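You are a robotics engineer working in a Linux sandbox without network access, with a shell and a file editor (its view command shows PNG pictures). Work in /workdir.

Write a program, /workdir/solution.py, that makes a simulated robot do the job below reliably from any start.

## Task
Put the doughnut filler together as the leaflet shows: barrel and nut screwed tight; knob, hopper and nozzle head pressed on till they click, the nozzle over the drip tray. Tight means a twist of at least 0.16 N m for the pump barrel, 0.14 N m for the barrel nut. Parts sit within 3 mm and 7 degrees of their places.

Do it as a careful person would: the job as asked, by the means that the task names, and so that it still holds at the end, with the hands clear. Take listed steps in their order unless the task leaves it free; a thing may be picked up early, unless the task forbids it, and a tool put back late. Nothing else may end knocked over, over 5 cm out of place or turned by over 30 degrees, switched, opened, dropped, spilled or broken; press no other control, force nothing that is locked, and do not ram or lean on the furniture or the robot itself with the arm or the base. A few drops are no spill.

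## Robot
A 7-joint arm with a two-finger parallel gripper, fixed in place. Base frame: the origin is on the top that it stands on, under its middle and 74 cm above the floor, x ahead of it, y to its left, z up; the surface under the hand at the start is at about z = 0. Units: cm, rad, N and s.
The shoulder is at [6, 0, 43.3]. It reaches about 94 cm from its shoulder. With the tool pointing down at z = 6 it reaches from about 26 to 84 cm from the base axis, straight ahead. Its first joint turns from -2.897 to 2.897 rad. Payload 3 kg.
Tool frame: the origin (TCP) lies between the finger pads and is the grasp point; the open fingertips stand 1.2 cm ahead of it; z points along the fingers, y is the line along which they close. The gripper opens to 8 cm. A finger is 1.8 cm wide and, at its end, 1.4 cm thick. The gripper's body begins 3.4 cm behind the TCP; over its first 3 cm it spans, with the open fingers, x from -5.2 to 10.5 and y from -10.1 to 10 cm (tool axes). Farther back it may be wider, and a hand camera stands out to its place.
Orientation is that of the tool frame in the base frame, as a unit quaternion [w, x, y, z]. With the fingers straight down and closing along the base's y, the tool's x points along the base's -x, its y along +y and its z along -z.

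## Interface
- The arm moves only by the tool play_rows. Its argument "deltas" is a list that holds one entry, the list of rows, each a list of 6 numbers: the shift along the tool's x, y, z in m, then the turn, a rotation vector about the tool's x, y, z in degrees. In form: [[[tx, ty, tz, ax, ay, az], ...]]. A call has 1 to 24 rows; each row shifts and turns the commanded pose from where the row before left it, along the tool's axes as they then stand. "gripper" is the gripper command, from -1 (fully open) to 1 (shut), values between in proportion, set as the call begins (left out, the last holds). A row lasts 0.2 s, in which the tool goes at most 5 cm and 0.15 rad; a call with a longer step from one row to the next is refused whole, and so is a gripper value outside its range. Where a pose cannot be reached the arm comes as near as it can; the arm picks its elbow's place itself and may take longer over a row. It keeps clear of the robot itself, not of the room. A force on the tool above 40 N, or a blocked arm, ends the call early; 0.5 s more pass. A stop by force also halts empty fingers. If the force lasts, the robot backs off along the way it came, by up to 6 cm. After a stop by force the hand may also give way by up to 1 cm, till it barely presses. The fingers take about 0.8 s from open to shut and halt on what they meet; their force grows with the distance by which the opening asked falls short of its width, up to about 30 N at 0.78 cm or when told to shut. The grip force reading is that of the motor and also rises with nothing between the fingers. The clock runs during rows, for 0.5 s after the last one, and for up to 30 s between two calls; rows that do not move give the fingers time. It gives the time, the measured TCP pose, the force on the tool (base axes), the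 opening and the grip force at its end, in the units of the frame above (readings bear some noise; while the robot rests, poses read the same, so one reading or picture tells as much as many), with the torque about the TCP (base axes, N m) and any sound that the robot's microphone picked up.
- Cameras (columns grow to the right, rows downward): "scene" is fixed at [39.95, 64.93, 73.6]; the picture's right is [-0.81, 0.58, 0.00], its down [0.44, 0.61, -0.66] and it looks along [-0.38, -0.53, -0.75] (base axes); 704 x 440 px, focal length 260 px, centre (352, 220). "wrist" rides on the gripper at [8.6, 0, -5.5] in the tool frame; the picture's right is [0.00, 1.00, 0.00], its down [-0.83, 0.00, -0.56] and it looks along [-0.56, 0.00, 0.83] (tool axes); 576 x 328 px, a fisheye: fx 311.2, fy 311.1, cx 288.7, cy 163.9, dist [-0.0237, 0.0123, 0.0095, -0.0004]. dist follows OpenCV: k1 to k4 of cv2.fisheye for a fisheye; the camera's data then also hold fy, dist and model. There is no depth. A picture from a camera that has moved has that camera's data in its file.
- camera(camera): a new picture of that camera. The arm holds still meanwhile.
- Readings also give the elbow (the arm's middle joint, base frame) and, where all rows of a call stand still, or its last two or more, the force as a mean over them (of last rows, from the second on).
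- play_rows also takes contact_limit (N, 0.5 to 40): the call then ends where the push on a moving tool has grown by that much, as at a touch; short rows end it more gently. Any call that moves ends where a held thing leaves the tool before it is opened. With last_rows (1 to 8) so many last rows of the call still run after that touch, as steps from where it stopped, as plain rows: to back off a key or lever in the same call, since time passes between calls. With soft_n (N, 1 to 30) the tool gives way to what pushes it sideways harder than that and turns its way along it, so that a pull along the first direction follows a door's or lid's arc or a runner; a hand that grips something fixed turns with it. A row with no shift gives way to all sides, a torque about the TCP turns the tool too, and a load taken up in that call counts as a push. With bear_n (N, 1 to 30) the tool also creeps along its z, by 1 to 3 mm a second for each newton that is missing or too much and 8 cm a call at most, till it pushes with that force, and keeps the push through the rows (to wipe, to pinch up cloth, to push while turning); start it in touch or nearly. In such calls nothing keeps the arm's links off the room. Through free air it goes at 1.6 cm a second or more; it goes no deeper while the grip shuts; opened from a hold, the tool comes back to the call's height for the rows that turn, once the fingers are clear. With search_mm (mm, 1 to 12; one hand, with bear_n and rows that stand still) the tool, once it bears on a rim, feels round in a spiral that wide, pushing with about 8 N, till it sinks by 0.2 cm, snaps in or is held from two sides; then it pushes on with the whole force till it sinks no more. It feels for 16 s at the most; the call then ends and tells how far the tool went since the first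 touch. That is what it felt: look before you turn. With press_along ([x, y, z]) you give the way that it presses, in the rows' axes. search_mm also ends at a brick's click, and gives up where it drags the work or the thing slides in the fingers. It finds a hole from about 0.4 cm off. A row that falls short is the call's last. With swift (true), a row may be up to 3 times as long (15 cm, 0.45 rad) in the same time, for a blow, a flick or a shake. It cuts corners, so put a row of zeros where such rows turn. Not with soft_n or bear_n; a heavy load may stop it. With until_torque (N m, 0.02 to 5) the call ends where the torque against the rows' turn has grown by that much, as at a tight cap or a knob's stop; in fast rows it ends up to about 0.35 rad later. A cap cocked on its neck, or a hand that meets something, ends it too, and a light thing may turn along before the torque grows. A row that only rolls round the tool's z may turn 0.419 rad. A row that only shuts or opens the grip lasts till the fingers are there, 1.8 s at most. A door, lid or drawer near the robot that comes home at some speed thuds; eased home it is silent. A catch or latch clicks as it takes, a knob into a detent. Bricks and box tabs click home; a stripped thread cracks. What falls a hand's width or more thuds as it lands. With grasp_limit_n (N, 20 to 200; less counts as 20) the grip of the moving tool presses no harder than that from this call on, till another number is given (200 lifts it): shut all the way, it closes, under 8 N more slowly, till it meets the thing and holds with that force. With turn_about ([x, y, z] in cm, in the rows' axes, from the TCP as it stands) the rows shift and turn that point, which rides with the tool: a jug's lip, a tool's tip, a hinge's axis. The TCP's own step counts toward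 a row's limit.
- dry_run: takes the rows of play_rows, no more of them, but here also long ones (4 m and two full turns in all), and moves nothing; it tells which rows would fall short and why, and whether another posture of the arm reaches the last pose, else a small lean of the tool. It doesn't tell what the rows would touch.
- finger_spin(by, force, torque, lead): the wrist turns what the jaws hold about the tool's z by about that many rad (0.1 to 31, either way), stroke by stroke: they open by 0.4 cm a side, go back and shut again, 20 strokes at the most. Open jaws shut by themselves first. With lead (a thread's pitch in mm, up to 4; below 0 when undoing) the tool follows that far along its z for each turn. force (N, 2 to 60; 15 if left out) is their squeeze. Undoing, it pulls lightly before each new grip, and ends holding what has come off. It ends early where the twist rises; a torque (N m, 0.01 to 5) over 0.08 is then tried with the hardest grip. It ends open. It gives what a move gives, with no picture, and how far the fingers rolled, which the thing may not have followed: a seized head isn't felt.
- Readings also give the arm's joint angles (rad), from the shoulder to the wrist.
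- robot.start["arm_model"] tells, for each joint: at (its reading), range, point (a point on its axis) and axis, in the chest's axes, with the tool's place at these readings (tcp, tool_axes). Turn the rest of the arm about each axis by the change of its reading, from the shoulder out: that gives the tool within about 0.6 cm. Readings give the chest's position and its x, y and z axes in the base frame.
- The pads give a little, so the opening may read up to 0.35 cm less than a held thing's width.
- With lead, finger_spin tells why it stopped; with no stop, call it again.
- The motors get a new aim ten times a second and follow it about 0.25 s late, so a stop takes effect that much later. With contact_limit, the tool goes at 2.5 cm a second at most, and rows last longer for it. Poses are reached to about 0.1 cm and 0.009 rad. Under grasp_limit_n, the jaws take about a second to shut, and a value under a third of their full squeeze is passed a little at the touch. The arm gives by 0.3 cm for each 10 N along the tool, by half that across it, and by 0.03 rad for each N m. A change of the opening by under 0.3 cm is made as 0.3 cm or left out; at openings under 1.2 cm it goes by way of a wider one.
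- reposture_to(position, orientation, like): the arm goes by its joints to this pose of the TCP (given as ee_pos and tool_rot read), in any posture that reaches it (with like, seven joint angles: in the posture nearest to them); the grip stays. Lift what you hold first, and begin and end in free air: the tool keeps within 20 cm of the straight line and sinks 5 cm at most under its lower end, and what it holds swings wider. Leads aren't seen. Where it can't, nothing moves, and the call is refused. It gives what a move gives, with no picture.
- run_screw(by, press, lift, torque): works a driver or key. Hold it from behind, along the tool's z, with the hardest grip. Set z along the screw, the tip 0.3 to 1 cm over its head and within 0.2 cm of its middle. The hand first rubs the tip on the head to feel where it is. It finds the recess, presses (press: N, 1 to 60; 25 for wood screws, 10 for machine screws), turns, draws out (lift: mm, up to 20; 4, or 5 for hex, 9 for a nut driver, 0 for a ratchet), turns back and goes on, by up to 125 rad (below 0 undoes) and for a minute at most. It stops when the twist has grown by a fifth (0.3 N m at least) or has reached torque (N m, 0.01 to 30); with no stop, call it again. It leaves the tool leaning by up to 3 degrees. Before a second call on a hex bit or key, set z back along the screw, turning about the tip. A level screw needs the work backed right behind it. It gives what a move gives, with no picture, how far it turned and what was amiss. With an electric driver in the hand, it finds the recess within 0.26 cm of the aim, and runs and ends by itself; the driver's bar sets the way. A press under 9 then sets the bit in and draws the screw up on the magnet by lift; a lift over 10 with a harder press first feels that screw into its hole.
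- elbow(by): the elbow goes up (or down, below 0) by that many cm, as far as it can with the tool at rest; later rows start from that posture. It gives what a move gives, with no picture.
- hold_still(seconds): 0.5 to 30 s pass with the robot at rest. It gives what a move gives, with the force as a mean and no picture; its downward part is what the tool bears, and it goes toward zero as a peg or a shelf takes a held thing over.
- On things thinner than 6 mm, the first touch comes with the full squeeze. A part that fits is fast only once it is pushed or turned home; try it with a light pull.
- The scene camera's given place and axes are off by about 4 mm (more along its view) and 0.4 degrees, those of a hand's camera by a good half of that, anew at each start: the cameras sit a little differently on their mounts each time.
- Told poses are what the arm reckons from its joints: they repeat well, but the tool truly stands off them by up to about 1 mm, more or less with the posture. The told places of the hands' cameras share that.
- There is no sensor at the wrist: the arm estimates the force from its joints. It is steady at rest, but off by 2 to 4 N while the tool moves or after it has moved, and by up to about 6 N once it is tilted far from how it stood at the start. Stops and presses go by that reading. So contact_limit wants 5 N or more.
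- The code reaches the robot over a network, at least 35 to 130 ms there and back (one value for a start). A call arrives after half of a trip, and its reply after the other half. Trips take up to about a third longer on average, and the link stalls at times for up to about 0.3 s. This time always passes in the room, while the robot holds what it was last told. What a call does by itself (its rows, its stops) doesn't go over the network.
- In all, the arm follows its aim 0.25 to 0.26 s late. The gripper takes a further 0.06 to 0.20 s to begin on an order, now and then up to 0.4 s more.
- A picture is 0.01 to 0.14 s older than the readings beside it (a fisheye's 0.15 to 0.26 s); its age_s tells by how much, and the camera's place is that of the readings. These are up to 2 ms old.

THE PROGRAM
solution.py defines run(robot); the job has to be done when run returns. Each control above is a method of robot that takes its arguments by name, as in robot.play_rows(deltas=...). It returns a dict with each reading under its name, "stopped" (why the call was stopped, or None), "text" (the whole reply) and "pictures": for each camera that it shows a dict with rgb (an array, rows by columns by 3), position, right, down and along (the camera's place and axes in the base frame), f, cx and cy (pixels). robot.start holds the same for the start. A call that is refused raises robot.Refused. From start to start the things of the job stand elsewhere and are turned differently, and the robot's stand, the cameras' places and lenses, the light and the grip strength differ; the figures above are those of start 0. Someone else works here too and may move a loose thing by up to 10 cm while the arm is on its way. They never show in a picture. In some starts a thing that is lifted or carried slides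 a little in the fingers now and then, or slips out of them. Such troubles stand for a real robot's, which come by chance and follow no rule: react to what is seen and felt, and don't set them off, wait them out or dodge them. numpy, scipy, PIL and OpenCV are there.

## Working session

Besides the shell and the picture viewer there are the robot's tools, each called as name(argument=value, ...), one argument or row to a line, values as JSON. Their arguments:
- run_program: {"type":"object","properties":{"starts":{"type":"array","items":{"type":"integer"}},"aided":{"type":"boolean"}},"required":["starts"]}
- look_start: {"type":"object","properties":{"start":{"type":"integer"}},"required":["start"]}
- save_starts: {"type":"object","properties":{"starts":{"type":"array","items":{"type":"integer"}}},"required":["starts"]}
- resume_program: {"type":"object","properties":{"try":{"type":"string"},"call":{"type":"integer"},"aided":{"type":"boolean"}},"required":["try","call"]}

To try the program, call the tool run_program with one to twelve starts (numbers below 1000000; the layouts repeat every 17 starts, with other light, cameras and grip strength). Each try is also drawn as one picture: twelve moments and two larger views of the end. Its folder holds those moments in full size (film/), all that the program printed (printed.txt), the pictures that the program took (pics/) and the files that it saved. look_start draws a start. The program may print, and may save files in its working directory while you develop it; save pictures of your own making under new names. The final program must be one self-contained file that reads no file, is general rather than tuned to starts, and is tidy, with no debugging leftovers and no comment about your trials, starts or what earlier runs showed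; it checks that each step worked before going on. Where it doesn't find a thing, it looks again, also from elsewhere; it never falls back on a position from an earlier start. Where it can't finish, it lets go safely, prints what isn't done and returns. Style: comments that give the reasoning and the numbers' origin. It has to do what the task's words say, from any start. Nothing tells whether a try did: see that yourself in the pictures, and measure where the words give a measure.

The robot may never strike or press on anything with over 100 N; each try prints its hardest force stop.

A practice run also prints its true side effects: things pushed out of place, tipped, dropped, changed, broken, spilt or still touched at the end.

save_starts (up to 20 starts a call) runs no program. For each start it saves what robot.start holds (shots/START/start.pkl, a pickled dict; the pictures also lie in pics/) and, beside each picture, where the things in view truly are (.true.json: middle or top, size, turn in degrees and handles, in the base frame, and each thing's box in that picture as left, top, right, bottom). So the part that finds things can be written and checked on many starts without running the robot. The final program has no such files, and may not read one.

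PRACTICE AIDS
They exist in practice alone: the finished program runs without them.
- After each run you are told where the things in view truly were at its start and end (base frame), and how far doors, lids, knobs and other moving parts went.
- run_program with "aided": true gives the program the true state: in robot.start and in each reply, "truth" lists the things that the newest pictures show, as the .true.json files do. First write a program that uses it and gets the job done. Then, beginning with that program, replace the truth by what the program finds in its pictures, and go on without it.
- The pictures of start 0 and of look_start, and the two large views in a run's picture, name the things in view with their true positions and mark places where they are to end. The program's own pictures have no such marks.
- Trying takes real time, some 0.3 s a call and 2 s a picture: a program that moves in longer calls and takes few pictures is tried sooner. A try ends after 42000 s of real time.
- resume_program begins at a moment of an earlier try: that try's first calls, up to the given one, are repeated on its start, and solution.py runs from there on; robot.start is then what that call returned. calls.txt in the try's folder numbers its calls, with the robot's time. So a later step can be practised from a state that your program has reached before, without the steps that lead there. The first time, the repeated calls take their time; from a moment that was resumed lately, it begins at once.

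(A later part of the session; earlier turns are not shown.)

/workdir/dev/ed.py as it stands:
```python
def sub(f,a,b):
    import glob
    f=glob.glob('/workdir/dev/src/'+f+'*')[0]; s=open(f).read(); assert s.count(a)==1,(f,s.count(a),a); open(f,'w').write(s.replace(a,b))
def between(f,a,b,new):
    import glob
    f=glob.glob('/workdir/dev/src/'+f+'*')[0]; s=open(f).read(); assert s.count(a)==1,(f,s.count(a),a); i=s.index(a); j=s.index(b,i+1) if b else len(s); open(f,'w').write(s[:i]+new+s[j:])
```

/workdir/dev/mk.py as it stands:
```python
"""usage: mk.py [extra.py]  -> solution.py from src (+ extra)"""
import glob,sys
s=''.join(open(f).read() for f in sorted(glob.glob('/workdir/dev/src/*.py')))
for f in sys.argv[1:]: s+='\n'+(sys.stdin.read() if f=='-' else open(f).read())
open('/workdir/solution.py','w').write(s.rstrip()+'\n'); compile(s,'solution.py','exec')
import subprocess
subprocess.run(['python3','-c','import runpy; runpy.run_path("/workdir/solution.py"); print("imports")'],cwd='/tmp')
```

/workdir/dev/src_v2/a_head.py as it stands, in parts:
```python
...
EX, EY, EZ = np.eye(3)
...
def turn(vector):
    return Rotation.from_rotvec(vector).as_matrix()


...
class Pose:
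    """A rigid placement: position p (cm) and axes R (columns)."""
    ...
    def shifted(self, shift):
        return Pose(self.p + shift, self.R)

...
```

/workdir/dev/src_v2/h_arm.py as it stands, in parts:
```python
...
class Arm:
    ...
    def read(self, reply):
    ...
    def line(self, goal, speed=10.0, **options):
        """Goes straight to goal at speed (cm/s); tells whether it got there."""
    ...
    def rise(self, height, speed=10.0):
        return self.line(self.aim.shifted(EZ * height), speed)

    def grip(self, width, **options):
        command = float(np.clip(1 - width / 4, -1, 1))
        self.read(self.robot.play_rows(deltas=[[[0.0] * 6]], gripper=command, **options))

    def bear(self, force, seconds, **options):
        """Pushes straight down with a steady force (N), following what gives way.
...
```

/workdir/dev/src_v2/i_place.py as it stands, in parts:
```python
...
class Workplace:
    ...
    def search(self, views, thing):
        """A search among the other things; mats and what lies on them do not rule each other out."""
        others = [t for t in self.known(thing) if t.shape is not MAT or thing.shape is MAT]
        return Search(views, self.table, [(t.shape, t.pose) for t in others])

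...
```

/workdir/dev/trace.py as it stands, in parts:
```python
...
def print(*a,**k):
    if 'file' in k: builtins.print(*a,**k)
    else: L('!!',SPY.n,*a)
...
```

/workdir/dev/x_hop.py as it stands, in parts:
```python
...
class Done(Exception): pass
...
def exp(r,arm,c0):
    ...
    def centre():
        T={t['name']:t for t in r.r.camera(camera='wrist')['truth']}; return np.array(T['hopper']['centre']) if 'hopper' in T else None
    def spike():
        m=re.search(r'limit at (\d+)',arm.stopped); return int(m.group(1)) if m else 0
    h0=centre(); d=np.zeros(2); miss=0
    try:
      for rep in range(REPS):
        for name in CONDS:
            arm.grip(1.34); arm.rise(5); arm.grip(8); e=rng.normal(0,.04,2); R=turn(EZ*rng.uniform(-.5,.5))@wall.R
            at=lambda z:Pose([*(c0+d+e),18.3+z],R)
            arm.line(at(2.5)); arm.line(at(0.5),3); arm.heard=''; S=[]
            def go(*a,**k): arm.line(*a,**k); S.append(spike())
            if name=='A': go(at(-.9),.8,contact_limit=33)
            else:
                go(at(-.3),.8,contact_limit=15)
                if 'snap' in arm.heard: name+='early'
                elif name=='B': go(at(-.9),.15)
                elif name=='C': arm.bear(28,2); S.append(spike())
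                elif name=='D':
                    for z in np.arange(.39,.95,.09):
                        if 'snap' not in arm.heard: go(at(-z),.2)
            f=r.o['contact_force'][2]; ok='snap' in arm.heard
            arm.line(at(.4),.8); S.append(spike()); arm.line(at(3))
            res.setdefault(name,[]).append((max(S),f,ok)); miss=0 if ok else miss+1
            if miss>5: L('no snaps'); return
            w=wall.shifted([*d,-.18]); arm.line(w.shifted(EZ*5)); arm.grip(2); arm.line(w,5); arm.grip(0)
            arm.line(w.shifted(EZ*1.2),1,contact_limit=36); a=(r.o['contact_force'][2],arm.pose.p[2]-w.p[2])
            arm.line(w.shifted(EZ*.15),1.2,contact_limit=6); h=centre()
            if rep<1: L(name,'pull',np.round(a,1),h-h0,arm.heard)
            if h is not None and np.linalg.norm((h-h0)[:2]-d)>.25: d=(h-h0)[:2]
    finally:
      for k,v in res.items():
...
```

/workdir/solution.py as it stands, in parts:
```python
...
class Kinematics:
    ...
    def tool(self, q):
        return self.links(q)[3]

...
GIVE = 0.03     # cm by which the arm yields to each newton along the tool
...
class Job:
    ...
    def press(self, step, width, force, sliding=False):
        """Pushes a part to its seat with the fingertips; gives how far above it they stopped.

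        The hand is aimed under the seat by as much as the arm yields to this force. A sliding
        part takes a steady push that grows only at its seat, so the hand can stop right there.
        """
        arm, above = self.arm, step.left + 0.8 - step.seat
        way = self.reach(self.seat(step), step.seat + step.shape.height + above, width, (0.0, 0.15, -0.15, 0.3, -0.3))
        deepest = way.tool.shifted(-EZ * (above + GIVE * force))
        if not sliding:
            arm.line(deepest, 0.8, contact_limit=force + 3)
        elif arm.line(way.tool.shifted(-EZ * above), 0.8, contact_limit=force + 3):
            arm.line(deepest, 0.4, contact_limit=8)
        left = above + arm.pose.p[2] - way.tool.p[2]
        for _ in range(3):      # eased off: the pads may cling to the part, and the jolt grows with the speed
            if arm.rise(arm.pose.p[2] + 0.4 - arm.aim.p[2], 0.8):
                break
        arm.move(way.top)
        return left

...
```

run_program(
  starts=[507],
  aided=true,
)

```text
start 507: the program ran to its end; ended at 1909 s after 1387 calls; force stops 53, the hardest at 80 N; side effects: filler hopper is still touched; picture: runs/077_start507/film.png
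truly, at the start (base frame, cm): filler base middle [21.9, 23.3, 3.7], turned -45.0 degrees; valve middle [16.7, 8.0, 1.8], turned -57.0 degrees; seal ring middle [-9.9, 60.1, 0.5], turned -128.0 degrees; valve middle [41.3, 23.9, 1.8], turned 45.0 degrees; seal ring middle [-19.7, 44.9, 0.5], turned -168.0 degrees; hopper lid middle [39.9, 9.8, 2.2], turned 164.0 degrees; spring middle [21.3, 40.5, 2.6], turned 124.0 degrees; piston middle [47.6, -17.8, 4.5], turned 64.0 degrees; dose ring middle [35.5, -1.0, 1.1], turned -46.0 degrees; hopper middle [7.8, 59.0, 6.0], turned -64.0 degrees; nozzle head middle [34.2, 30.2, 2.3], turned 66.0 degrees; pump barrel middle [18.1, -9.8, 2.0], turned 59.0 degrees; barrel nut middle [46.5, -1.0, 1.3], turned -49.0 degrees; pump knob middle [35.7, 42.3, 1.5], turned 165.0 degrees; leaflet middle [60.4, 26.3, 13.3], turned -45.0 degrees; drying mat middle [44.9, 3.9, 0.3], turned -45.0 degrees
truly, at the end (base frame, cm): filler base middle [21.9, 23.4, 3.7], turned -45.0 degrees; valve middle [16.7, 8.0, 1.8], turned -57.0 degrees; seal ring middle [-9.9, 60.1, 0.5], turned -128.0 degrees; valve middle [18.1, 32.1, 7.0], turned -120.0 degrees; seal ring middle [18.0, 32.1, 5.7], turned -62.0 degrees; hopper lid middle [39.9, 9.8, 2.2], turned 164.0 degrees; spring middle [21.3, 40.5, 2.6], turned 124.0 degrees; piston middle [47.6, -17.8, 4.5], turned 64.0 degrees; dose ring middle [35.5, -1.0, 1.1], turned -46.0 degrees; hopper middle [18.1, 32.0, 11.8], turned -1.0 degrees; nozzle head middle [34.2, 30.2, 2.3], turned 66.0 degrees; barrel nut middle [46.5, -1.0, 1.3], turned -49.0 degrees; pump knob middle [35.7, 42.3, 1.5], turned 165.0 degrees; drying mat middle [2.5, 46.3, 0.3], turned -45.0 degrees; leaflet middle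 [60.4, 26.3, 13.3], turned -45.0 degrees; drying mat middle [44.9, 3.9, 0.3], turned -45.0 degrees
```

```bash
cd /workdir && d=$(ls -d runs/*_start507 | tail -1); echo $d; tail -14 $d/log.txt | cut -c1-200
```

```text
runs/077_start507
A pull [-3.9  1.1] [ 0.  -0.1  0. ] snappop
B pull [-2.8  1.1] [0. 0. 0.] snappop
C pull [-3.8  0.3] [0.1 0.  0. ] snappop
Dearly pull [-3.5  1.1] [0.1 0.  0. ] snappop
A 20 snaps 20 spikes [46. 44. 49. 48. 53.] F 5
B 19 snaps 19 spikes [47. 48. 48. 42. 49. 49. 49. 79. 49. 67. 48. 47. 48. 48. 49. 51. 47.] F 7
C 18 snaps 18 spikes [57. 47. 62. 57. 49. 71. 48. 67. 60. 62. 70. 62. 59. 50. 49. 48. 80.] F 5
Dearly 4 snaps 4 spikes [] F -1
D 16 snaps 16 spikes [42. 48. 48. 44. 49. 48. 45. 78. 62. 57. 47. 48. 42. 50.] F 6
Bearly 1 snaps 1 spikes [] F -1
Cearly 2 snaps 2 spikes [] F -0
```

```bash
cd /workdir && python3 - <<'E'
s=open('dev/x_hop.py').read()
a=s.index('            arm.grip(1.34); arm.rise(5)'); b=s.index("            res.setdefault(name")
s=s[:a]+'''            arm.heard=''; S=[]; ok=False
            def go(*a,**k): arm.line(*a,**k); S.append(spike())
            if name in 'EFH':
                arm.grip(0,grasp_limit_n=20 if name=='E' else 200); p=arm.pose
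                if name=='H': arm.bear(28,1.6); S.append(spike())
                else: go(p.shifted(-EZ*1.1),.8)
                f=r.o['contact_force'][2]; ok='snap' in arm.heard; go(p.shifted(-EZ*.15),1.5)
            arm.grip(1.34,grasp_limit_n=200); arm.rise(5)
            if not ok:
                arm.grip(8); e=rng.normal(0,.04,2); R=turn(EZ*rng.uniform(-.5,.5))@wall.R
                at=lambda z:Pose([*(c0+d+e),18.3+z],R)
                arm.line(at(2.5)); arm.line(at(0.5),3); arm.line(at(-.9),.8)
                if name=='G': S.append(spike()); f=r.o['contact_force'][2]; ok='snap' in arm.heard
                arm.line(at(.4),.8); arm.line(at(3))
'''+s[b:]
open('dev/x_hop2.py','w').write(s)
E
echo "REPS=20; CONDS='EFGH'" | python3 dev/mk.py dev/dbg.py dev/x_hop2.py -
```

```text
imports
```

run_program(
  starts=[507],
  aided=true,
)

```text
start 507: the program ran to its end; ended at 1080 s after 771 calls; force stops 38, the hardest at 107 N; side effects: none; picture: runs/078_start507/film.png
truly, at the start (base frame, cm): filler base middle [21.9, 23.3, 3.7], turned -45.0 degrees; valve middle [16.7, 8.0, 1.8], turned -57.0 degrees; seal ring middle [-9.9, 60.1, 0.5], turned -128.0 degrees; valve middle [41.3, 23.9, 1.8], turned 45.0 degrees; seal ring middle [-19.7, 44.9, 0.5], turned -168.0 degrees; hopper lid middle [39.9, 9.8, 2.2], turned 164.0 degrees; spring middle [21.3, 40.5, 2.6], turned 124.0 degrees; piston middle [47.6, -17.8, 4.5], turned 64.0 degrees; dose ring middle [35.5, -1.0, 1.1], turned -46.0 degrees; hopper middle [7.8, 59.0, 6.0], turned -64.0 degrees; nozzle head middle [34.2, 30.2, 2.3], turned 66.0 degrees; pump barrel middle [18.1, -9.8, 2.0], turned 59.0 degrees; barrel nut middle [46.5, -1.0, 1.3], turned -49.0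 degrees; pump knob middle [35.7, 42.3, 1.5], turned 165.0 degrees; leaflet middle [60.4, 26.3, 13.3], turned -45.0 degrees; drying mat middle [44.9, 3.9, 0.3], turned -45.0 degrees
truly, at the end (base frame, cm): filler base middle [21.9, 23.3, 3.7], turned -45.0 degrees; valve middle [16.7, 8.0, 1.8], turned -57.0 degrees; seal ring middle [-9.9, 60.1, 0.5], turned -128.0 degrees; valve middle [18.2, 32.0, 7.0], turned -120.0 degrees; seal ring middle [18.1, 32.1, 5.7], turned -61.0 degrees; hopper lid middle [39.9, 9.8, 2.2], turned 164.0 degrees; spring middle [21.3, 40.5, 2.6], turned 124.0 degrees; piston middle [47.6, -17.8, 4.5], turned 64.0 degrees; dose ring middle [35.5, -1.0, 1.1], turned -46.0 degrees; hopper middle [18.1, 32.0, 11.6], turned -72.0 degrees; nozzle head middle [34.2, 30.2, 2.3], turned 66.0 degrees; pump barrel middle [18.1, -9.8, 2.0], turned 59.0 degrees; barrel nut middle [46.5, -1.0, 1.3], turned -49.0 degrees; pump knob middle [35.7, 42.3, 1.5], turned 165.0 degrees; drying mat middle [2.5, 46.3, 0.3], turned -45.0 degrees; leaflet middle [60.4, 26.3, 13.3], turned -45.0 degrees
```

```bash
cd /workdir && d=$(ls -d runs/*_start507 | tail -1); echo $d; tail -8 $d/log.txt | cut -c1-200
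```

```text
runs/078_start507
F pull [-4.1  1. ] [0.1 0.  0. ] snappop
G pull [-3.7  1. ] [0.1 0.  0. ] snappop
H pull [-4.2  1.1] [ 0.1 -0.1  0. ] snappop
no snaps
E 10 snaps 0 spikes [] F 19
F 9 snaps 0 spikes [] F 19
G 9 snaps 8 spikes [42. 50. 50. 49. 56. 54. 40.] F 9
H 9 snaps 0 spikes [] F 27
```

```bash
cd /workdir && python3 - <<'E'
import re
A=open('runs/078_start507/all.txt').read().splitlines()
def short(x): return re.sub(r"stopped in row (\d+): the force on the tool passed its limit at",r"STOP r\1",re.sub(r" q \[.*|\(the readings.*?\)|,'press_along.*?\]",'',x.replace(', ',',')))[:150]
v=[(int(m.group(1)),i) for i,l in enumerate(A) for m in [re.search(r'limit at (\d+)',l)] if m]
print([(f,A[i].split()[0],'held' if 'w0.' in A[i] else 'open','bear' in A[i]) for f,i in sorted(v)[::-1][:9]])
for f,i in sorted(v)[::-1][:1]:
    for x in A[i-6:i+2]: print(short(x))
E
```

```text
[(107, '714', 'open', False), (107, '519', 'open', False), (75, '454', 'open', False), (69, '584', 'open', False), (65, '537', 'open', False), (64, '455', 'open', False), (64, '259', 'open', False), (63, '324', 'open', False), (61, '649', 'open', False)]
708 play_r {'bear_n': 28} t1045.1 p[19.54,37.04,16.31] F[1.3,4.3,27.2] Mz0.17 w0.26/40  
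709 play_r  t1046.0 p[19.44,36.78,16.42] F[2.4,5.4,22.7] Mz0.15 w0.24/40  
710 play_r {'gripper': 0.665,'grasp_limit_n': 200} t1047.8 p[19.42,36.74,16.58] F[2.2,-0.4,-1.9] Mz0.18 w1.34/0  
711 play_r  t1049.0 p[19.37,36.33,20.64] F[1.8,-0.8,-0.5] Mz0.12 w1.34/0  
712 play_r {'gripper': -1.0} t1050.3 p[19.36,36.33,20.63] F[1.6,-0.9,-0.4] Mz0.13 w7.99/0  
713 play_r  t1051.5 p[18.15,31.7,19.96] F[1.8,2.0,-0.2] Mz0.17 w7.99/0  
714 play_r  t1052.9 p[18.16,31.66,18.35] F[0.0,-1.3,3.4] Mz0.17 w7.99/0 STOP r4 107 N  {'heard': 'snap'}
715 play_r  t1054.0 p[18.17,31.69,18.35] F[-0.1,-3.5,5.6] Mz0.25 w7.97/0 STOP r3 50 N  
```

```bash
cd /workdir && python3 - <<'E'
s=open('dev/x_hop.py').read()
s=s.replace("""            else:
                go(at(-.3)""","""            elif name=='N':
                go(at(0),.8,contact_limit=33)
                if not arm.stopped: go(at(-.9),.3,contact_limit=27)
            else:
                go(at(-.3)""")
open('dev/x_hop3.py','w').write(s)
E
echo "REPS=90; CONDS='AN'" | python3 dev/mk.py dev/dbg.py dev/x_hop3.py -
```

```text
imports
```

run_program(
  starts=[507],
  aided=true,
)

```text
start 507: the program ran to its end; ended at 3830 s after 2926 calls; force stops 96, the hardest at 102 N; side effects: filler hopper is still touched; picture: runs/079_start507/film.png
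truly, at the start (base frame, cm): filler base middle [21.9, 23.3, 3.7], turned -45.0 degrees; valve middle [16.7, 8.0, 1.8], turned -57.0 degrees; seal ring middle [-9.9, 60.1, 0.5], turned -128.0 degrees; valve middle [41.3, 23.9, 1.8], turned 45.0 degrees; seal ring middle [-19.7, 44.9, 0.5], turned -168.0 degrees; hopper lid middle [39.9, 9.8, 2.2], turned 164.0 degrees; spring middle [21.3, 40.5, 2.6], turned 124.0 degrees; piston middle [47.6, -17.8, 4.5], turned 64.0 degrees; dose ring middle [35.5, -1.0, 1.1], turned -46.0 degrees; hopper middle [7.8, 59.0, 6.0], turned -64.0 degrees; nozzle head middle [34.2, 30.2, 2.3], turned 66.0 degrees; pump barrel middle [18.1, -9.8, 2.0], turned 59.0 degrees; barrel nut middle [46.5, -1.0, 1.3], turned -49.0 degrees; pump knob middle [35.7, 42.3, 1.5], turned 165.0 degrees; leaflet middle [60.4, 26.3, 13.3], turned -45.0 degrees; drying mat middle [44.9, 3.9, 0.3], turned -45.0 degrees
truly, at the end (base frame, cm): filler base middle [21.5, 23.2, 3.7], turned -43.0 degrees; valve middle [16.7, 8.0, 1.8], turned -57.0 degrees; seal ring middle [17.5, 31.8, 5.7], turned -95.0 degrees; valve middle [17.5, 31.8, 7.0], turned -119.0 degrees; seal ring middle [-19.7, 44.9, 0.5], turned -168.0 degrees; hopper lid middle [39.9, 9.8, 2.2], turned 164.0 degrees; spring middle [21.3, 40.5, 2.6], turned 124.0 degrees; piston middle [47.6, -17.8, 4.5], turned 64.0 degrees; dose ring middle [35.5, -1.0, 1.1], turned -46.0 degrees; hopper middle [17.5, 31.7, 11.8], turned 111.0 degrees; nozzle head middle [34.2, 30.2, 2.3], turned 66.0 degrees; barrel nut middle [46.5, -1.0, 1.3], turned -49.0 degrees; pump knob middle [35.7, 42.3, 1.5], turned 165.0 degrees; drying mat middle [2.5, 46.3, 0.3], turned -45.0 degrees; leaflet middle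 [60.4, 26.3, 13.3], turned -45.0 degrees; drying mat middle [44.9, 3.9, 0.3], turned -45.0 degrees
```

```bash
cd /workdir && d=$(ls -d runs/*_start507 | tail -1); echo $d; tail -4 $d/log.txt | tr -d . | cut -c1-330
```

```text
runs/079_start507
N pull [-37  11] [0 0 0] snappop
A 90 snaps 90 spikes [ 47  48  58  58  52  46  54  58  49  45  45  44  46  52  65  49  45  64  48  43  43  47  62  46  55  50  70  66  47  55  60  47  53  57  50  48  54  50  42
  49  40  44  56  50  50  53  64  52  52 102  50  46] F 4
N 90 snaps 89 spikes [48 47 48 44 44 46 42 48 44 45 43 46 46 55 47 48 47 55 48 59 60 48 44 48 45 45 49 48 55 73 61 49 49 49 49 48 48 55 48 47 49 48 48 40] F 5
```

```bash
cd /workdir && python3 - <<'E'
exec(open('dev/ed.py').read())
sub('k_','''        The hand is aimed under the seat by as much as the arm yields to this force. A sliding
        part takes a steady push that grows only at its seat, so the hand can stop right there.
        """''','''        The hand is aimed under the seat by as much as the arm yields to this force, and creeps that
        last way: at a click it jumps onto the seat, the harder the faster it was going. A sliding
        part takes a steady push that grows only at its seat, so the hand can stop right there.
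        """''')
sub('k_','''        deepest = way.tool.shifted(-EZ * (above + GIVE * force))
        if not sliding:
            arm.line(deepest, 0.8, contact_limit=force + 3)
        elif arm.line(way.tool.shifted(-EZ * above), 0.8, contact_limit=force + 3):
            arm.line(deepest, 0.4, contact_limit=8)
''','''        seated = way.tool.shifted(-EZ * above)
        if arm.line(seated, 0.8, contact_limit=force + 3):
            arm.line(seated.shifted(-EZ * GIVE * force), 0.3, contact_limit=8 if sliding else force - 3)
''')
E
python3 dev/mk.py && md5sum solution.py && cp solution.py dev/final_v3.py && diff dev/final_v2.py solution.py | grep -c '^[<>]'; awk 'length>120' solution.py | wc -l; python3 -m pyflakes solution.py 2>&1 | head -3
python3 - <<'E'
import glob,re
out=[]
for d in sorted(glob.glob('runs/0[3-7]*')):
    if d[5:8] in('076','077','078','079'): continue
    try: A=open(d+'/all.txt').read().splitlines()
    except: continue
    for l in A:
        if "'bear_n': 28" in l:
            m=re.search(r'limit at (\d+)',l); out.append((round(float(re.search(r' w([\d.]+)/',l).group(1)),0),int(m.group(1)) if m else 0))
print(len(out),'held presses; stops:',[x for x in out if x[1]])
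E
```

```text
imports
0a1c98b0c5a708b41e095c988ceafd53  solution.py
40
0
python3.13: No module named pyflakes
139 held presses; stops: [(4.0, 40), (4.0, 40)]
```

run_program(
  starts=[517,518,519,520,521,522,523,524,525],
)

```text
start 517: the program ran to its end; ended at 1016 s after 531 calls; force stops 0; side effects: none; picture: runs/080_start517/film.png
truly, at the start (base frame, cm): filler base middle [46.7, -1.4, 3.7], turned -45.0 degrees; valve middle [23.3, 43.0, 1.8], turned -143.0 degrees; seal ring middle [52.8, 13.2, 0.5], turned -85.0 degrees; valve middle [66.0, -32.5, 2.3], turned 9.0 degrees; seal ring middle [7.6, 30.7, 0.5], turned -137.0 degrees; hopper lid middle [76.5, -27.7, 2.2], turned 131.0 degrees; spring middle [60.6, 7.6, 2.6], turned -89.0 degrees; piston middle [55.2, -39.9, 4.5], turned -61.0 degrees; dose ring middle [37.6, -9.9, 0.6], turned -21.0 degrees; hopper middle [33.2, 23.0, 6.0], turned -27.0 degrees; nozzle head middle [57.2, 26.9, 2.3], turned -136.0 degrees; pump barrel middle [64.2, -9.6, 2.5], turned -122.0 degrees; barrel nut middle [66.0, -22.2, 1.3], turned -86.0 degrees; pump knob middle [38.8, 33.1, 1.5], turned 89.0 degrees; drying mat middle [64.5, -23.1, 0.3], turned -45.0 degrees
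truly, at the end (base frame, cm): filler base middle [46.7, -1.4, 3.7], turned -45.0 degrees; seal ring middle [43.0, 7.3, 5.7], turned -86.0 degrees; seal ring middle [56.2, -5.9, 5.7], turned 135.0 degrees; hopper lid middle [42.9, 7.3, 18.1], turned 11.0 degrees; spring middle [50.5, -0.2, 9.0], turned 16.0 degrees; piston middle [50.5, -0.2, 16.0], turned 44.0 degrees; dose ring middle [50.4, -0.3, 14.9], turned 8.0 degrees; hopper middle [42.9, 7.3, 11.6], turned -26.0 degrees; nozzle head middle [54.1, -7.9, 8.4], turned -45.0 degrees; pump barrel middle [50.4, -0.2, 9.5], turned 60.0 degrees; barrel nut middle [50.4, -0.2, 13.5], turned -14.0 degrees; pump knob middle [50.5, -0.2, 21.0], turned -75.0 degrees; drying mat middle [26.2, 19.4, 0.3], turned -48.0 degrees
The filler is put together.

start 518: the program ran to its end; ended at 1184 s after 590 calls; force stops 0; side effects: none; picture: runs/080_start518/film.png
truly, at the start (base frame, cm): filler base middle [33.2, 7.5, 3.7], turned -47.0 degrees; valve middle [41.9, 25.4, 1.8], turned 17.0 degrees; seal ring middle [7.1, 25.4, 1.0], turned -39.0 degrees; valve middle [54.5, -22.9, 2.3], turned -65.0 degrees; seal ring middle [-2.9, 39.5, 0.5], turned 115.0 degrees; hopper lid middle [56.8, -5.7, 2.2], turned 30.0 degrees; spring middle [39.4, 30.3, 2.6], turned -170.0 degrees; piston middle [44.8, 21.7, 4.5], turned -16.0 degrees; dose ring middle [29.2, -16.2, 0.6], turned 125.0 degrees; hopper middle [12.8, 47.6, 6.0], turned -177.0 degrees; nozzle head middle [25.6, 38.6, 3.0], turned -16.0 degrees; pump barrel middle [50.7, 14.2, 2.0], turned 32.0 degrees; barrel nut middle [59.3, -19.4, 1.3], turned 125.0 degrees; pump knob middle [22.7, -4.2, 1.5], turned -162.0 degrees; leaflet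 middle [74.5, 12.3, 13.3], turned -45.0 degrees; drying mat middle [58.6, -9.5, 0.3], turned -48.0 degrees
truly, at the end (base frame, cm): filler base middle [33.2, 7.5, 3.7], turned -47.0 degrees; seal ring middle [29.7, 16.4, 5.7], turned -116.0 degrees; seal ring middle [42.5, 2.8, 5.7], turned -37.0 degrees; hopper lid middle [29.6, 16.4, 18.1], turned 103.0 degrees; spring middle [37.1, 8.4, 9.0], turned 142.0 degrees; piston middle [37.0, 8.6, 16.0], turned -47.0 degrees; dose ring middle [37.0, 8.6, 14.9], turned -163.0 degrees; hopper middle [29.7, 16.3, 11.6], turned 78.0 degrees; nozzle head middle [40.4, 0.8, 8.4], turned -47.0 degrees; pump barrel middle [36.9, 8.6, 9.5], turned 73.0 degrees; barrel nut middle [36.9, 8.6, 13.5], turned 167.0 degrees; pump knob middle [37.0, 8.6, 21.0], turned -133.0 degrees; drying mat middle [13.1, 32.7, 0.3], turned -39.0 degrees
The filler is put together.

start 519: the program ran to its end; ended at 1098 s after 559 calls; force stops 0; side effects: none; picture: runs/080_start519/film.png
truly, at the start (base frame, cm): filler base middle [37.3, 32.4, 3.7], turned 2.0 degrees; valve middle [46.5, 46.2, 1.8], turned -11.0 degrees; seal ring middle [-0.6, 38.7, 1.0], turned 71.0 degrees; valve middle [51.3, 16.9, 1.8], turned -67.0 degrees; seal ring middle [-6.5, 30.3, 0.9], turned -11.0 degrees; hopper lid middle [78.7, 37.5, 2.2], turned 18.0 degrees; spring middle [61.4, 21.6, 3.1], turned 166.0 degrees; piston middle [76.1, 8.7, 4.5], turned 63.0 degrees; dose ring middle [68.2, 31.2, 1.1], turned -90.0 degrees; hopper middle [16.9, 50.3, 5.5], turned 166.0 degrees; nozzle head middle [19.6, 62.9, 2.3], turned -123.0 degrees; pump barrel middle [64.4, 40.1, 2.5], turned 135.0 degrees; barrel nut middle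 [66.2, 12.1, 0.8], turned 167.0 degrees; pump knob middle [28.2, 48.9, 1.5], turned -91.0 degrees; drying mat middle [6.0, 28.3, 0.3], turned -7.0 degrees
truly, at the end (base frame, cm): filler base middle [37.3, 32.4, 3.7], turned 2.0 degrees; seal ring middle [28.5, 35.6, 5.7], turned 117.0 degrees; seal ring middle [47.1, 36.3, 5.7], turned -132.0 degrees; hopper lid middle [28.5, 35.6, 18.1], turned -145.0 degrees; spring middle [38.9, 36.1, 9.0], turned 123.0 degrees; piston middle [39.1, 36.0, 16.0], turned 150.0 degrees; dose ring middle [39.0, 36.0, 14.9], turned 18.0 degrees; hopper middle [28.4, 35.6, 11.6], turned 79.0 degrees; nozzle head middle [47.1, 33.4, 8.5], turned 1.0 degrees; pump barrel middle [39.0, 36.0, 9.5], turned 77.0 degrees; barrel nut middle [39.0, 36.0, 13.5], turned 167.0 degrees; pump knob middle [39.1, 36.0, 21.0], turned -89.0 degrees; drying mat middle [6.0, 28.3, 0.3], turned -7.0 degrees; leaflet middle [60.9, 60.1, 13.3], turned 1.0 degrees
The filler is put together.

start 520: the program ran to its end; ended at 1420 s after 666 calls; force stops 0; side effects: none; picture: runs/080_start520/film.png
truly, at the start (base frame, cm): filler base middle [40.7, -1.8, 3.7], turned -48.0 degrees; valve middle [17.0, 33.7, 2.3], turned -49.0 degrees; seal ring middle [21.8, 21.5, 1.0], turned -24.0 degrees; valve middle [64.6, -31.9, 2.3], turned -85.0 degrees; seal ring middle [8.9, 35.5, 0.5], turned 114.0 degrees; hopper lid middle [74.8, -15.6, 2.2], turned -133.0 degrees; spring middle [68.0, -29.2, 3.1], turned -63.0 degrees; piston middle [58.6, -27.6, 5.0], turned 139.0 degrees; dose ring middle [52.6, -16.0, 1.1], turned 84.0 degrees; hopper middle [24.7, 42.6, 6.0], turned 139.0 degrees; nozzle head middle [45.8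, 21.1, 2.3], turned -43.0 degrees; pump barrel middle [80.7, -29.8, 2.0], turned -45.0 degrees; barrel nut middle [70.1, -39.2, 0.8], turned 24.0 degrees; pump knob middle [42.0, 32.3, 1.7], turned -125.0 degrees
truly, at the end (base frame, cm): filler base middle [40.7, -1.8, 3.7], turned -48.0 degrees; seal ring middle [37.4, 7.0, 5.7], turned -71.0 degrees; seal ring middle [50.0, -6.8, 5.7], turned -139.0 degrees; hopper lid middle [37.4, 7.1, 18.1], turned 55.0 degrees; piston middle [44.5, -0.8, 16.0], turned 78.0 degrees; dose ring middle [44.5, -0.8, 14.9], turned 154.0 degrees; hopper middle [37.4, 7.0, 11.6], turned -26.0 degrees; nozzle head middle [47.9, -8.7, 8.4], turned -46.0 degrees; pump barrel middle [44.5, -0.8, 9.5], turned -62.0 degrees; barrel nut middle [44.5, -0.8, 13.5], turned 174.0 degrees; pump knob middle [44.5, -0.8, 21.0], turned 76.0 degrees; drying mat middle [25.6, 30.2, 0.3], turned -24.0 degrees; drying mat middle [63.8, -18.9, 0.3], turned -47.0 degrees
seal ring: it is no longer where it was seen
pump barrel: it slipped out of the fingers
barrel nut: it slipped out of the fingers
The filler is put together.

start 521: the program ran to its end; ended at 1155 s after 579 calls; force stops 0; side effects: none; picture: runs/080_start521/film.png
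truly, at the start (base frame, cm): filler base middle [27.0, -19.0, 3.7], turned -90.0 degrees; valve middle [26.2, 0.2, 2.3], turned -163.0 degrees; seal ring middle [49.3, -0.4, 0.5], turned -40.0 degrees; valve middle [42.1, -32.7, 1.8], turned 105.0 degrees; seal ring middle [17.0, 31.4, 0.5], turned 140.0 degrees; hopper lid middle [28.5, -41.0, 2.2], turned 81.0 degrees; spring middle [10.2, -34.9, 2.6], turned -99.0 degrees; piston middle [26.0, -57.5, 5.0], turned 149.0 degrees; hopper middle [36.4, 29.7, 5.5], turned -118.0 degrees; nozzle head middle [34.7, 4.0, 2.8], turned -100.0 degrees; pump barrel middle [8.3, -54.4, 2.0], turned 34.0 degrees; barrel nut middle [30.3, -67.4, 0.8], turned -17.0 degrees; pump knob middle [50.3, -17.9, 1.5], turned -170.0 degrees; leaflet middle [55.5, -46.0, 13.3], turned -90.0 degrees; drying mat middle [29.5, -49.0, 0.3], turned -90.0 degrees
truly, at the end (base frame, cm): filler base middle [27.0, -19.0, 3.7], turned -90.0 degrees; seal ring middle [30.5, -28.8, 5.7], turned -39.0 degrees; seal ring middle [30.5, -10.3, 5.7], turned -55.0 degrees; hopper lid middle [30.5, -10.3, 18.1], turned -99.0 degrees; spring middle [30.5, -20.9, 9.0], turned -53.0 degrees; piston middle [30.5, -20.9, 16.0], turned 178.0 degrees; dose ring middle [30.5, -20.9, 14.9], turned 172.0 degrees; hopper middle [30.5, -10.2, 11.6], turned 137.0 degrees; nozzle head middle [27.7, -28.9, 8.4], turned -88.0 degrees; pump barrel middle [30.5, -20.8, 9.5], turned 150.0 degrees; barrel nut middle [30.5, -20.8, 13.5], turned 101.0 degrees; pump knob middle [30.5, -20.9, 21.0], turned 10.0 degrees; drying mat middle [29.5, 11.0, 0.3], turned -90.0 degrees; leaflet middle [55.5, -46.0, 13.3], turned -90.0 degrees
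pump barrel: it is no longer where it was seen
The filler is put together.

start 522: the program ran to its end; ended at 1385 s after 707 calls; force stops 0; side effects: none; picture: runs/080_start522/film.png
truly, at the start (base frame, cm): filler base middle [28.2, 17.7, 3.7], turned -44.0 degrees; valve middle [22.9, 35.6, 0.8], turned -124.0 degrees; seal ring middle [12.4, 30.8, 1.0], turned 136.0 degrees; valve middle [29.5, -19.8, 1.8], turned -84.0 degrees; seal ring middle [-9.2, 37.8, 1.0], turned 159.0 degrees; hopper lid middle [68.1, -6.0, 2.1], turned -149.0 degrees; spring middle [43.0, 5.2, 3.1], turned 45.0 degrees; piston middle [33.5, -16.3, 1.1], turned -166.0 degrees; dose ring middle [52.5, 11.7, 1.1], turned -172.0 degrees; hopper middle [3.0, 50.5, 6.0], turned 166.0 degrees; nozzle head middle [16.6, 46.1, 2.2], turned 106.0 degrees; pump barrel middle [20.2, -9.2, 2.0], turned 158.0 degrees; barrel nut middle [60.9, -21.8, 0.8], turned -123.0 degrees; pump knob middle [31.4, 38.3, 1.5], turned 153.0 degrees; drying mat middle [52.0, -3.2, 0.3], turned -45.0 degrees
truly, at the end (base frame, cm): filler base middle [28.2, 17.7, 3.7], turned -44.0 degrees; seal ring middle [24.4, 26.4, 5.7], turned -98.0 degrees; seal ring middle [37.8, 13.4, 5.7], turned 114.0 degrees; hopper lid middle [24.4, 26.4, 18.1], turned -97.0 degrees; spring middle [31.8, 19.0, 9.0], turned 75.0 degrees; piston middle [32.0, 19.0, 16.0], turned 51.0 degrees; dose ring middle [32.0, 19.0, 14.9], turned 9.0 degrees; hopper middle [24.3, 26.4, 11.6], turned 153.0 degrees; nozzle head middle [35.7, 11.3, 8.4], turned -44.0 degrees; pump barrel middle [31.9, 19.0, 9.5], turned 68.0 degrees; barrel nut middle [31.9, 19.0, 13.5], turned -109.0 degrees; pump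 knob middle [32.0, 19.0, 21.0], turned 123.0 degrees; drying mat middle [3.7, 35.6, 0.3], turned -36.0 degrees
valve: it is no longer where it was seen
seal ring: it is not seen in its place
seal ring: the arm did not get through: stopped in row 4: the held thing left the tool; the commanded pose is now the measured one
The filler is put together.

start 523: the program ran to its end; ended at 1222 s after 608 calls; force stops 0; side effects: none; picture: runs/080_start523/film.png
truly, at the start (base frame, cm): filler base middle [49.0, -3.3, 3.7], turned -144.0 degrees; valve middle [41.4, 8.4, 1.8], turned 160.0 degrees; seal ring middle [76.7, -2.9, 0.5], turned -22.0 degrees; valve middle [32.2, -13.6, 2.3], turned 159.0 degrees; seal ring middle [59.5, 38.5, 1.0], turned -119.0 degrees; hopper lid middle [25.9, -30.9, 2.2], turned -132.0 degrees; spring middle [15.0, -39.8, 2.6], turned 149.0 degrees; piston middle [21.4, 8.4, 4.5], turned -117.0 degrees; dose ring middle [24.7, -19.9, 1.1], turned 67.0 degrees; hopper middle [84.2, 34.7, 3.9], turned -147.0 degrees; nozzle head middle [66.4, 19.0, 2.8], turned -11.0 degrees; pump barrel middle [15.8, -25.9, 2.5], turned -101.0 degrees; barrel nut middle [3.2, -31.2, 0.8], turned -7.0 degrees; pump knob middle [70.2, 3.6, 1.5], turned -139.0 degrees; leaflet middle [44.9, -39.8, 13.3], turned -136.0 degrees; drying mat middle [24.8, -22.5, 0.3], turned -132.0 degrees
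truly, at the end (base frame, cm): filler base middle [49.0, -3.3, 3.7], turned -144.0 degrees; seal ring middle [58.3, -1.0, 5.7], turned 148.0 degrees; seal ring middle [43.2, -11.9, 5.7], turned -23.0 degrees; hopper lid middle [58.2, -1.0, 18.1], turned -81.0 degrees; spring middle [49.5, -7.4, 9.0], turned 48.0 degrees; piston middle [49.6, -7.2, 16.0], turned -36.0 degrees; dose ring middle [49.6, -7.2, 14.9], turned 149.0 degrees; hopper middle [58.2, -1.0, 11.6], turned 28.0 degrees; nozzle head middle [41.5, -9.6, 8.4], turned -144.0 degrees; pump barrel middle [49.6, -7.2, 9.5], turned -172.0 degrees; barrel nut middle [49.6, -7.2, 13.5], turned 57.0 degrees; pump knob middle [49.6, -7.2, 21.0], turned 47.0 degrees; drying mat middle [63.9, 26.8, 0.3], turned -119.0 degrees; leaflet middle [44.9, -39.8, 13.3], turned -136.0 degrees
The filler is put together.

start 524: the program ran to its end; ended at 1467 s after 739 calls; force stops 0; side effects: none; picture: runs/080_start524/film.png
truly, at the start (base frame, cm): filler base middle [21.9, 23.3, 3.7], turned -45.0 degrees; valve middle [16.7, 8.0, 1.8], turned -57.0 degrees; seal ring middle [-9.9, 60.1, 0.5], turned -128.0 degrees; valve middle [41.3, 23.9, 1.8], turned 45.0 degrees; seal ring middle [-19.7, 44.9, 0.5], turned -168.0 degrees; hopper lid middle [39.9, 9.8, 2.2], turned 164.0 degrees; spring middle [21.3, 40.5, 2.6], turned 124.0 degrees; piston middle [47.6, -17.8, 4.5], turned 64.0 degrees; dose ring middle [35.5, -1.0, 1.1], turned -46.0 degrees; hopper middle [7.8, 59.0, 6.0], turned -64.0 degrees; nozzle head middle [34.2, 30.2, 2.3], turned 66.0 degrees; pump barrel middle [18.1, -9.8, 2.0], turned 59.0 degrees; barrel nut middle [46.5, -1.0, 1.3], turned -49.0 degrees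; pump knob middle [35.7, 42.3, 1.5], turned 165.0 degrees; leaflet middle [60.4, 26.3, 13.3], turned -45.0 degrees; drying mat middle [44.9, 3.9, 0.3], turned -45.0 degrees
truly, at the end (base frame, cm): filler base middle [21.9, 23.3, 3.7], turned -45.0 degrees; seal ring middle [18.2, 32.1, 5.7], turned -128.0 degrees; seal ring middle [31.3, 18.8, 5.7], turned -68.0 degrees; hopper lid middle [18.2, 32.0, 18.1], turned -121.0 degrees; spring middle [25.7, 24.5, 9.0], turned 124.0 degrees; piston middle [25.7, 24.6, 16.0], turned 153.0 degrees; dose ring middle [25.7, 24.5, 14.9], turned -17.0 degrees; hopper middle [18.2, 32.0, 11.6], turned -110.0 degrees; nozzle head middle [29.3, 16.8, 8.4], turned -45.0 degrees; pump barrel middle [25.7, 24.5, 9.5], turned -61.0 degrees; barrel nut middle [25.7, 24.5, 13.5], turned -4.0 degrees; pump knob middle [25.7, 24.6, 21.0], turned 104.0 degrees; drying mat middle [2.5, 46.3, 0.3], turned -45.0 degrees; leaflet middle [60.4, 26.3, 13.3], turned -45.0 degrees
seal ring: it is no longer in the fingers
seal ring: the arm did not get through: stopped in row 2: the held thing left the tool; the commanded pose is now the measured one
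The filler is put together.

start 525: the program ran to its end; ended at 1485 s after 793 calls; force stops 0; side effects: none; picture: runs/080_start525/film.png
truly, at the start (base frame, cm): filler base middle [33.9, 7.5, 3.7], turned -43.0 degrees; valve middle [25.6, 25.3, 2.3], turned -53.0 degrees; seal ring middle [1.1, 46.6, 0.5], turned -126.0 degrees; valve middle [50.4, 18.8, 1.8], turned 3.0 degrees; seal ring middle [8.6, 37.6, 1.0], turned -41.0 degrees; hopper lid middle [67.5, -9.5, 2.2], turned -45.0 degrees; spring middle [54.5, 6.5, 1.2], turned -135.0 degrees; piston middle [42.8, 16.7, 4.5], turned -124.0 degrees; dose ring middle [46.3, -34.9, 0.6], turned -69.0 degrees; hopper middle [22.9, 44.5, 6.0], turned -81.0 degrees; nozzle head middle [45.5, 26.5, 2.3], turned 132.0 degrees; pump barrel middle [45.9, -9.5, 2.5], turned -5.0 degrees; barrel nut middle [76.3, -19.8, 0.8], turned 180.0 degrees; pump knob middle [17.0, 28.3, 2.0], turned -45.0 degrees; drying mat middle [59.0, -10.3, 0.3], turned -45.0 degrees; leaflet middle [78.2, 7.6, 13.3], turned -42.0 degrees
truly, at the end (base frame, cm): filler base middle [33.9, 7.5, 3.7], turned -43.0 degrees; seal ring middle [43.6, 3.4, 5.7], turned 107.0 degrees; seal ring middle [30.0, 16.1, 5.7], turned -100.0 degrees; hopper lid middle [29.8, 16.0, 18.1], turned 97.0 degrees; spring middle [37.7, 8.8, 9.0], turned -151.0 degrees; piston middle [37.7, 8.8, 16.0], turned -123.0 degrees; dose ring middle [37.7, 8.8, 14.9], turned 9.0 degrees; hopper middle [29.9, 16.1, 11.6], turned -161.0 degrees; nozzle head middle [41.6, 1.3, 8.4], turned -43.0 degrees; pump barrel middle [37.6, 8.9, 9.5], turned 1.0 degrees; barrel nut middle [37.6, 8.9, 13.5], turned -44.0 degrees; pump knob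 middle [37.7, 8.8, 21.0], turned -133.0 degrees; drying mat middle [16.6, 32.2, 0.3], turned -45.0 degrees
seal ring: it is no longer where it was seen
seal ring: it slipped out of the fingers
seal ring: the arm did not get through: stopped in row 4: the held thing left the tool; the commanded pose is now the measured one
pump barrel: it slipped out of the fingers
hopper lid: it slipped out of the fingers
The filler is put together.
```

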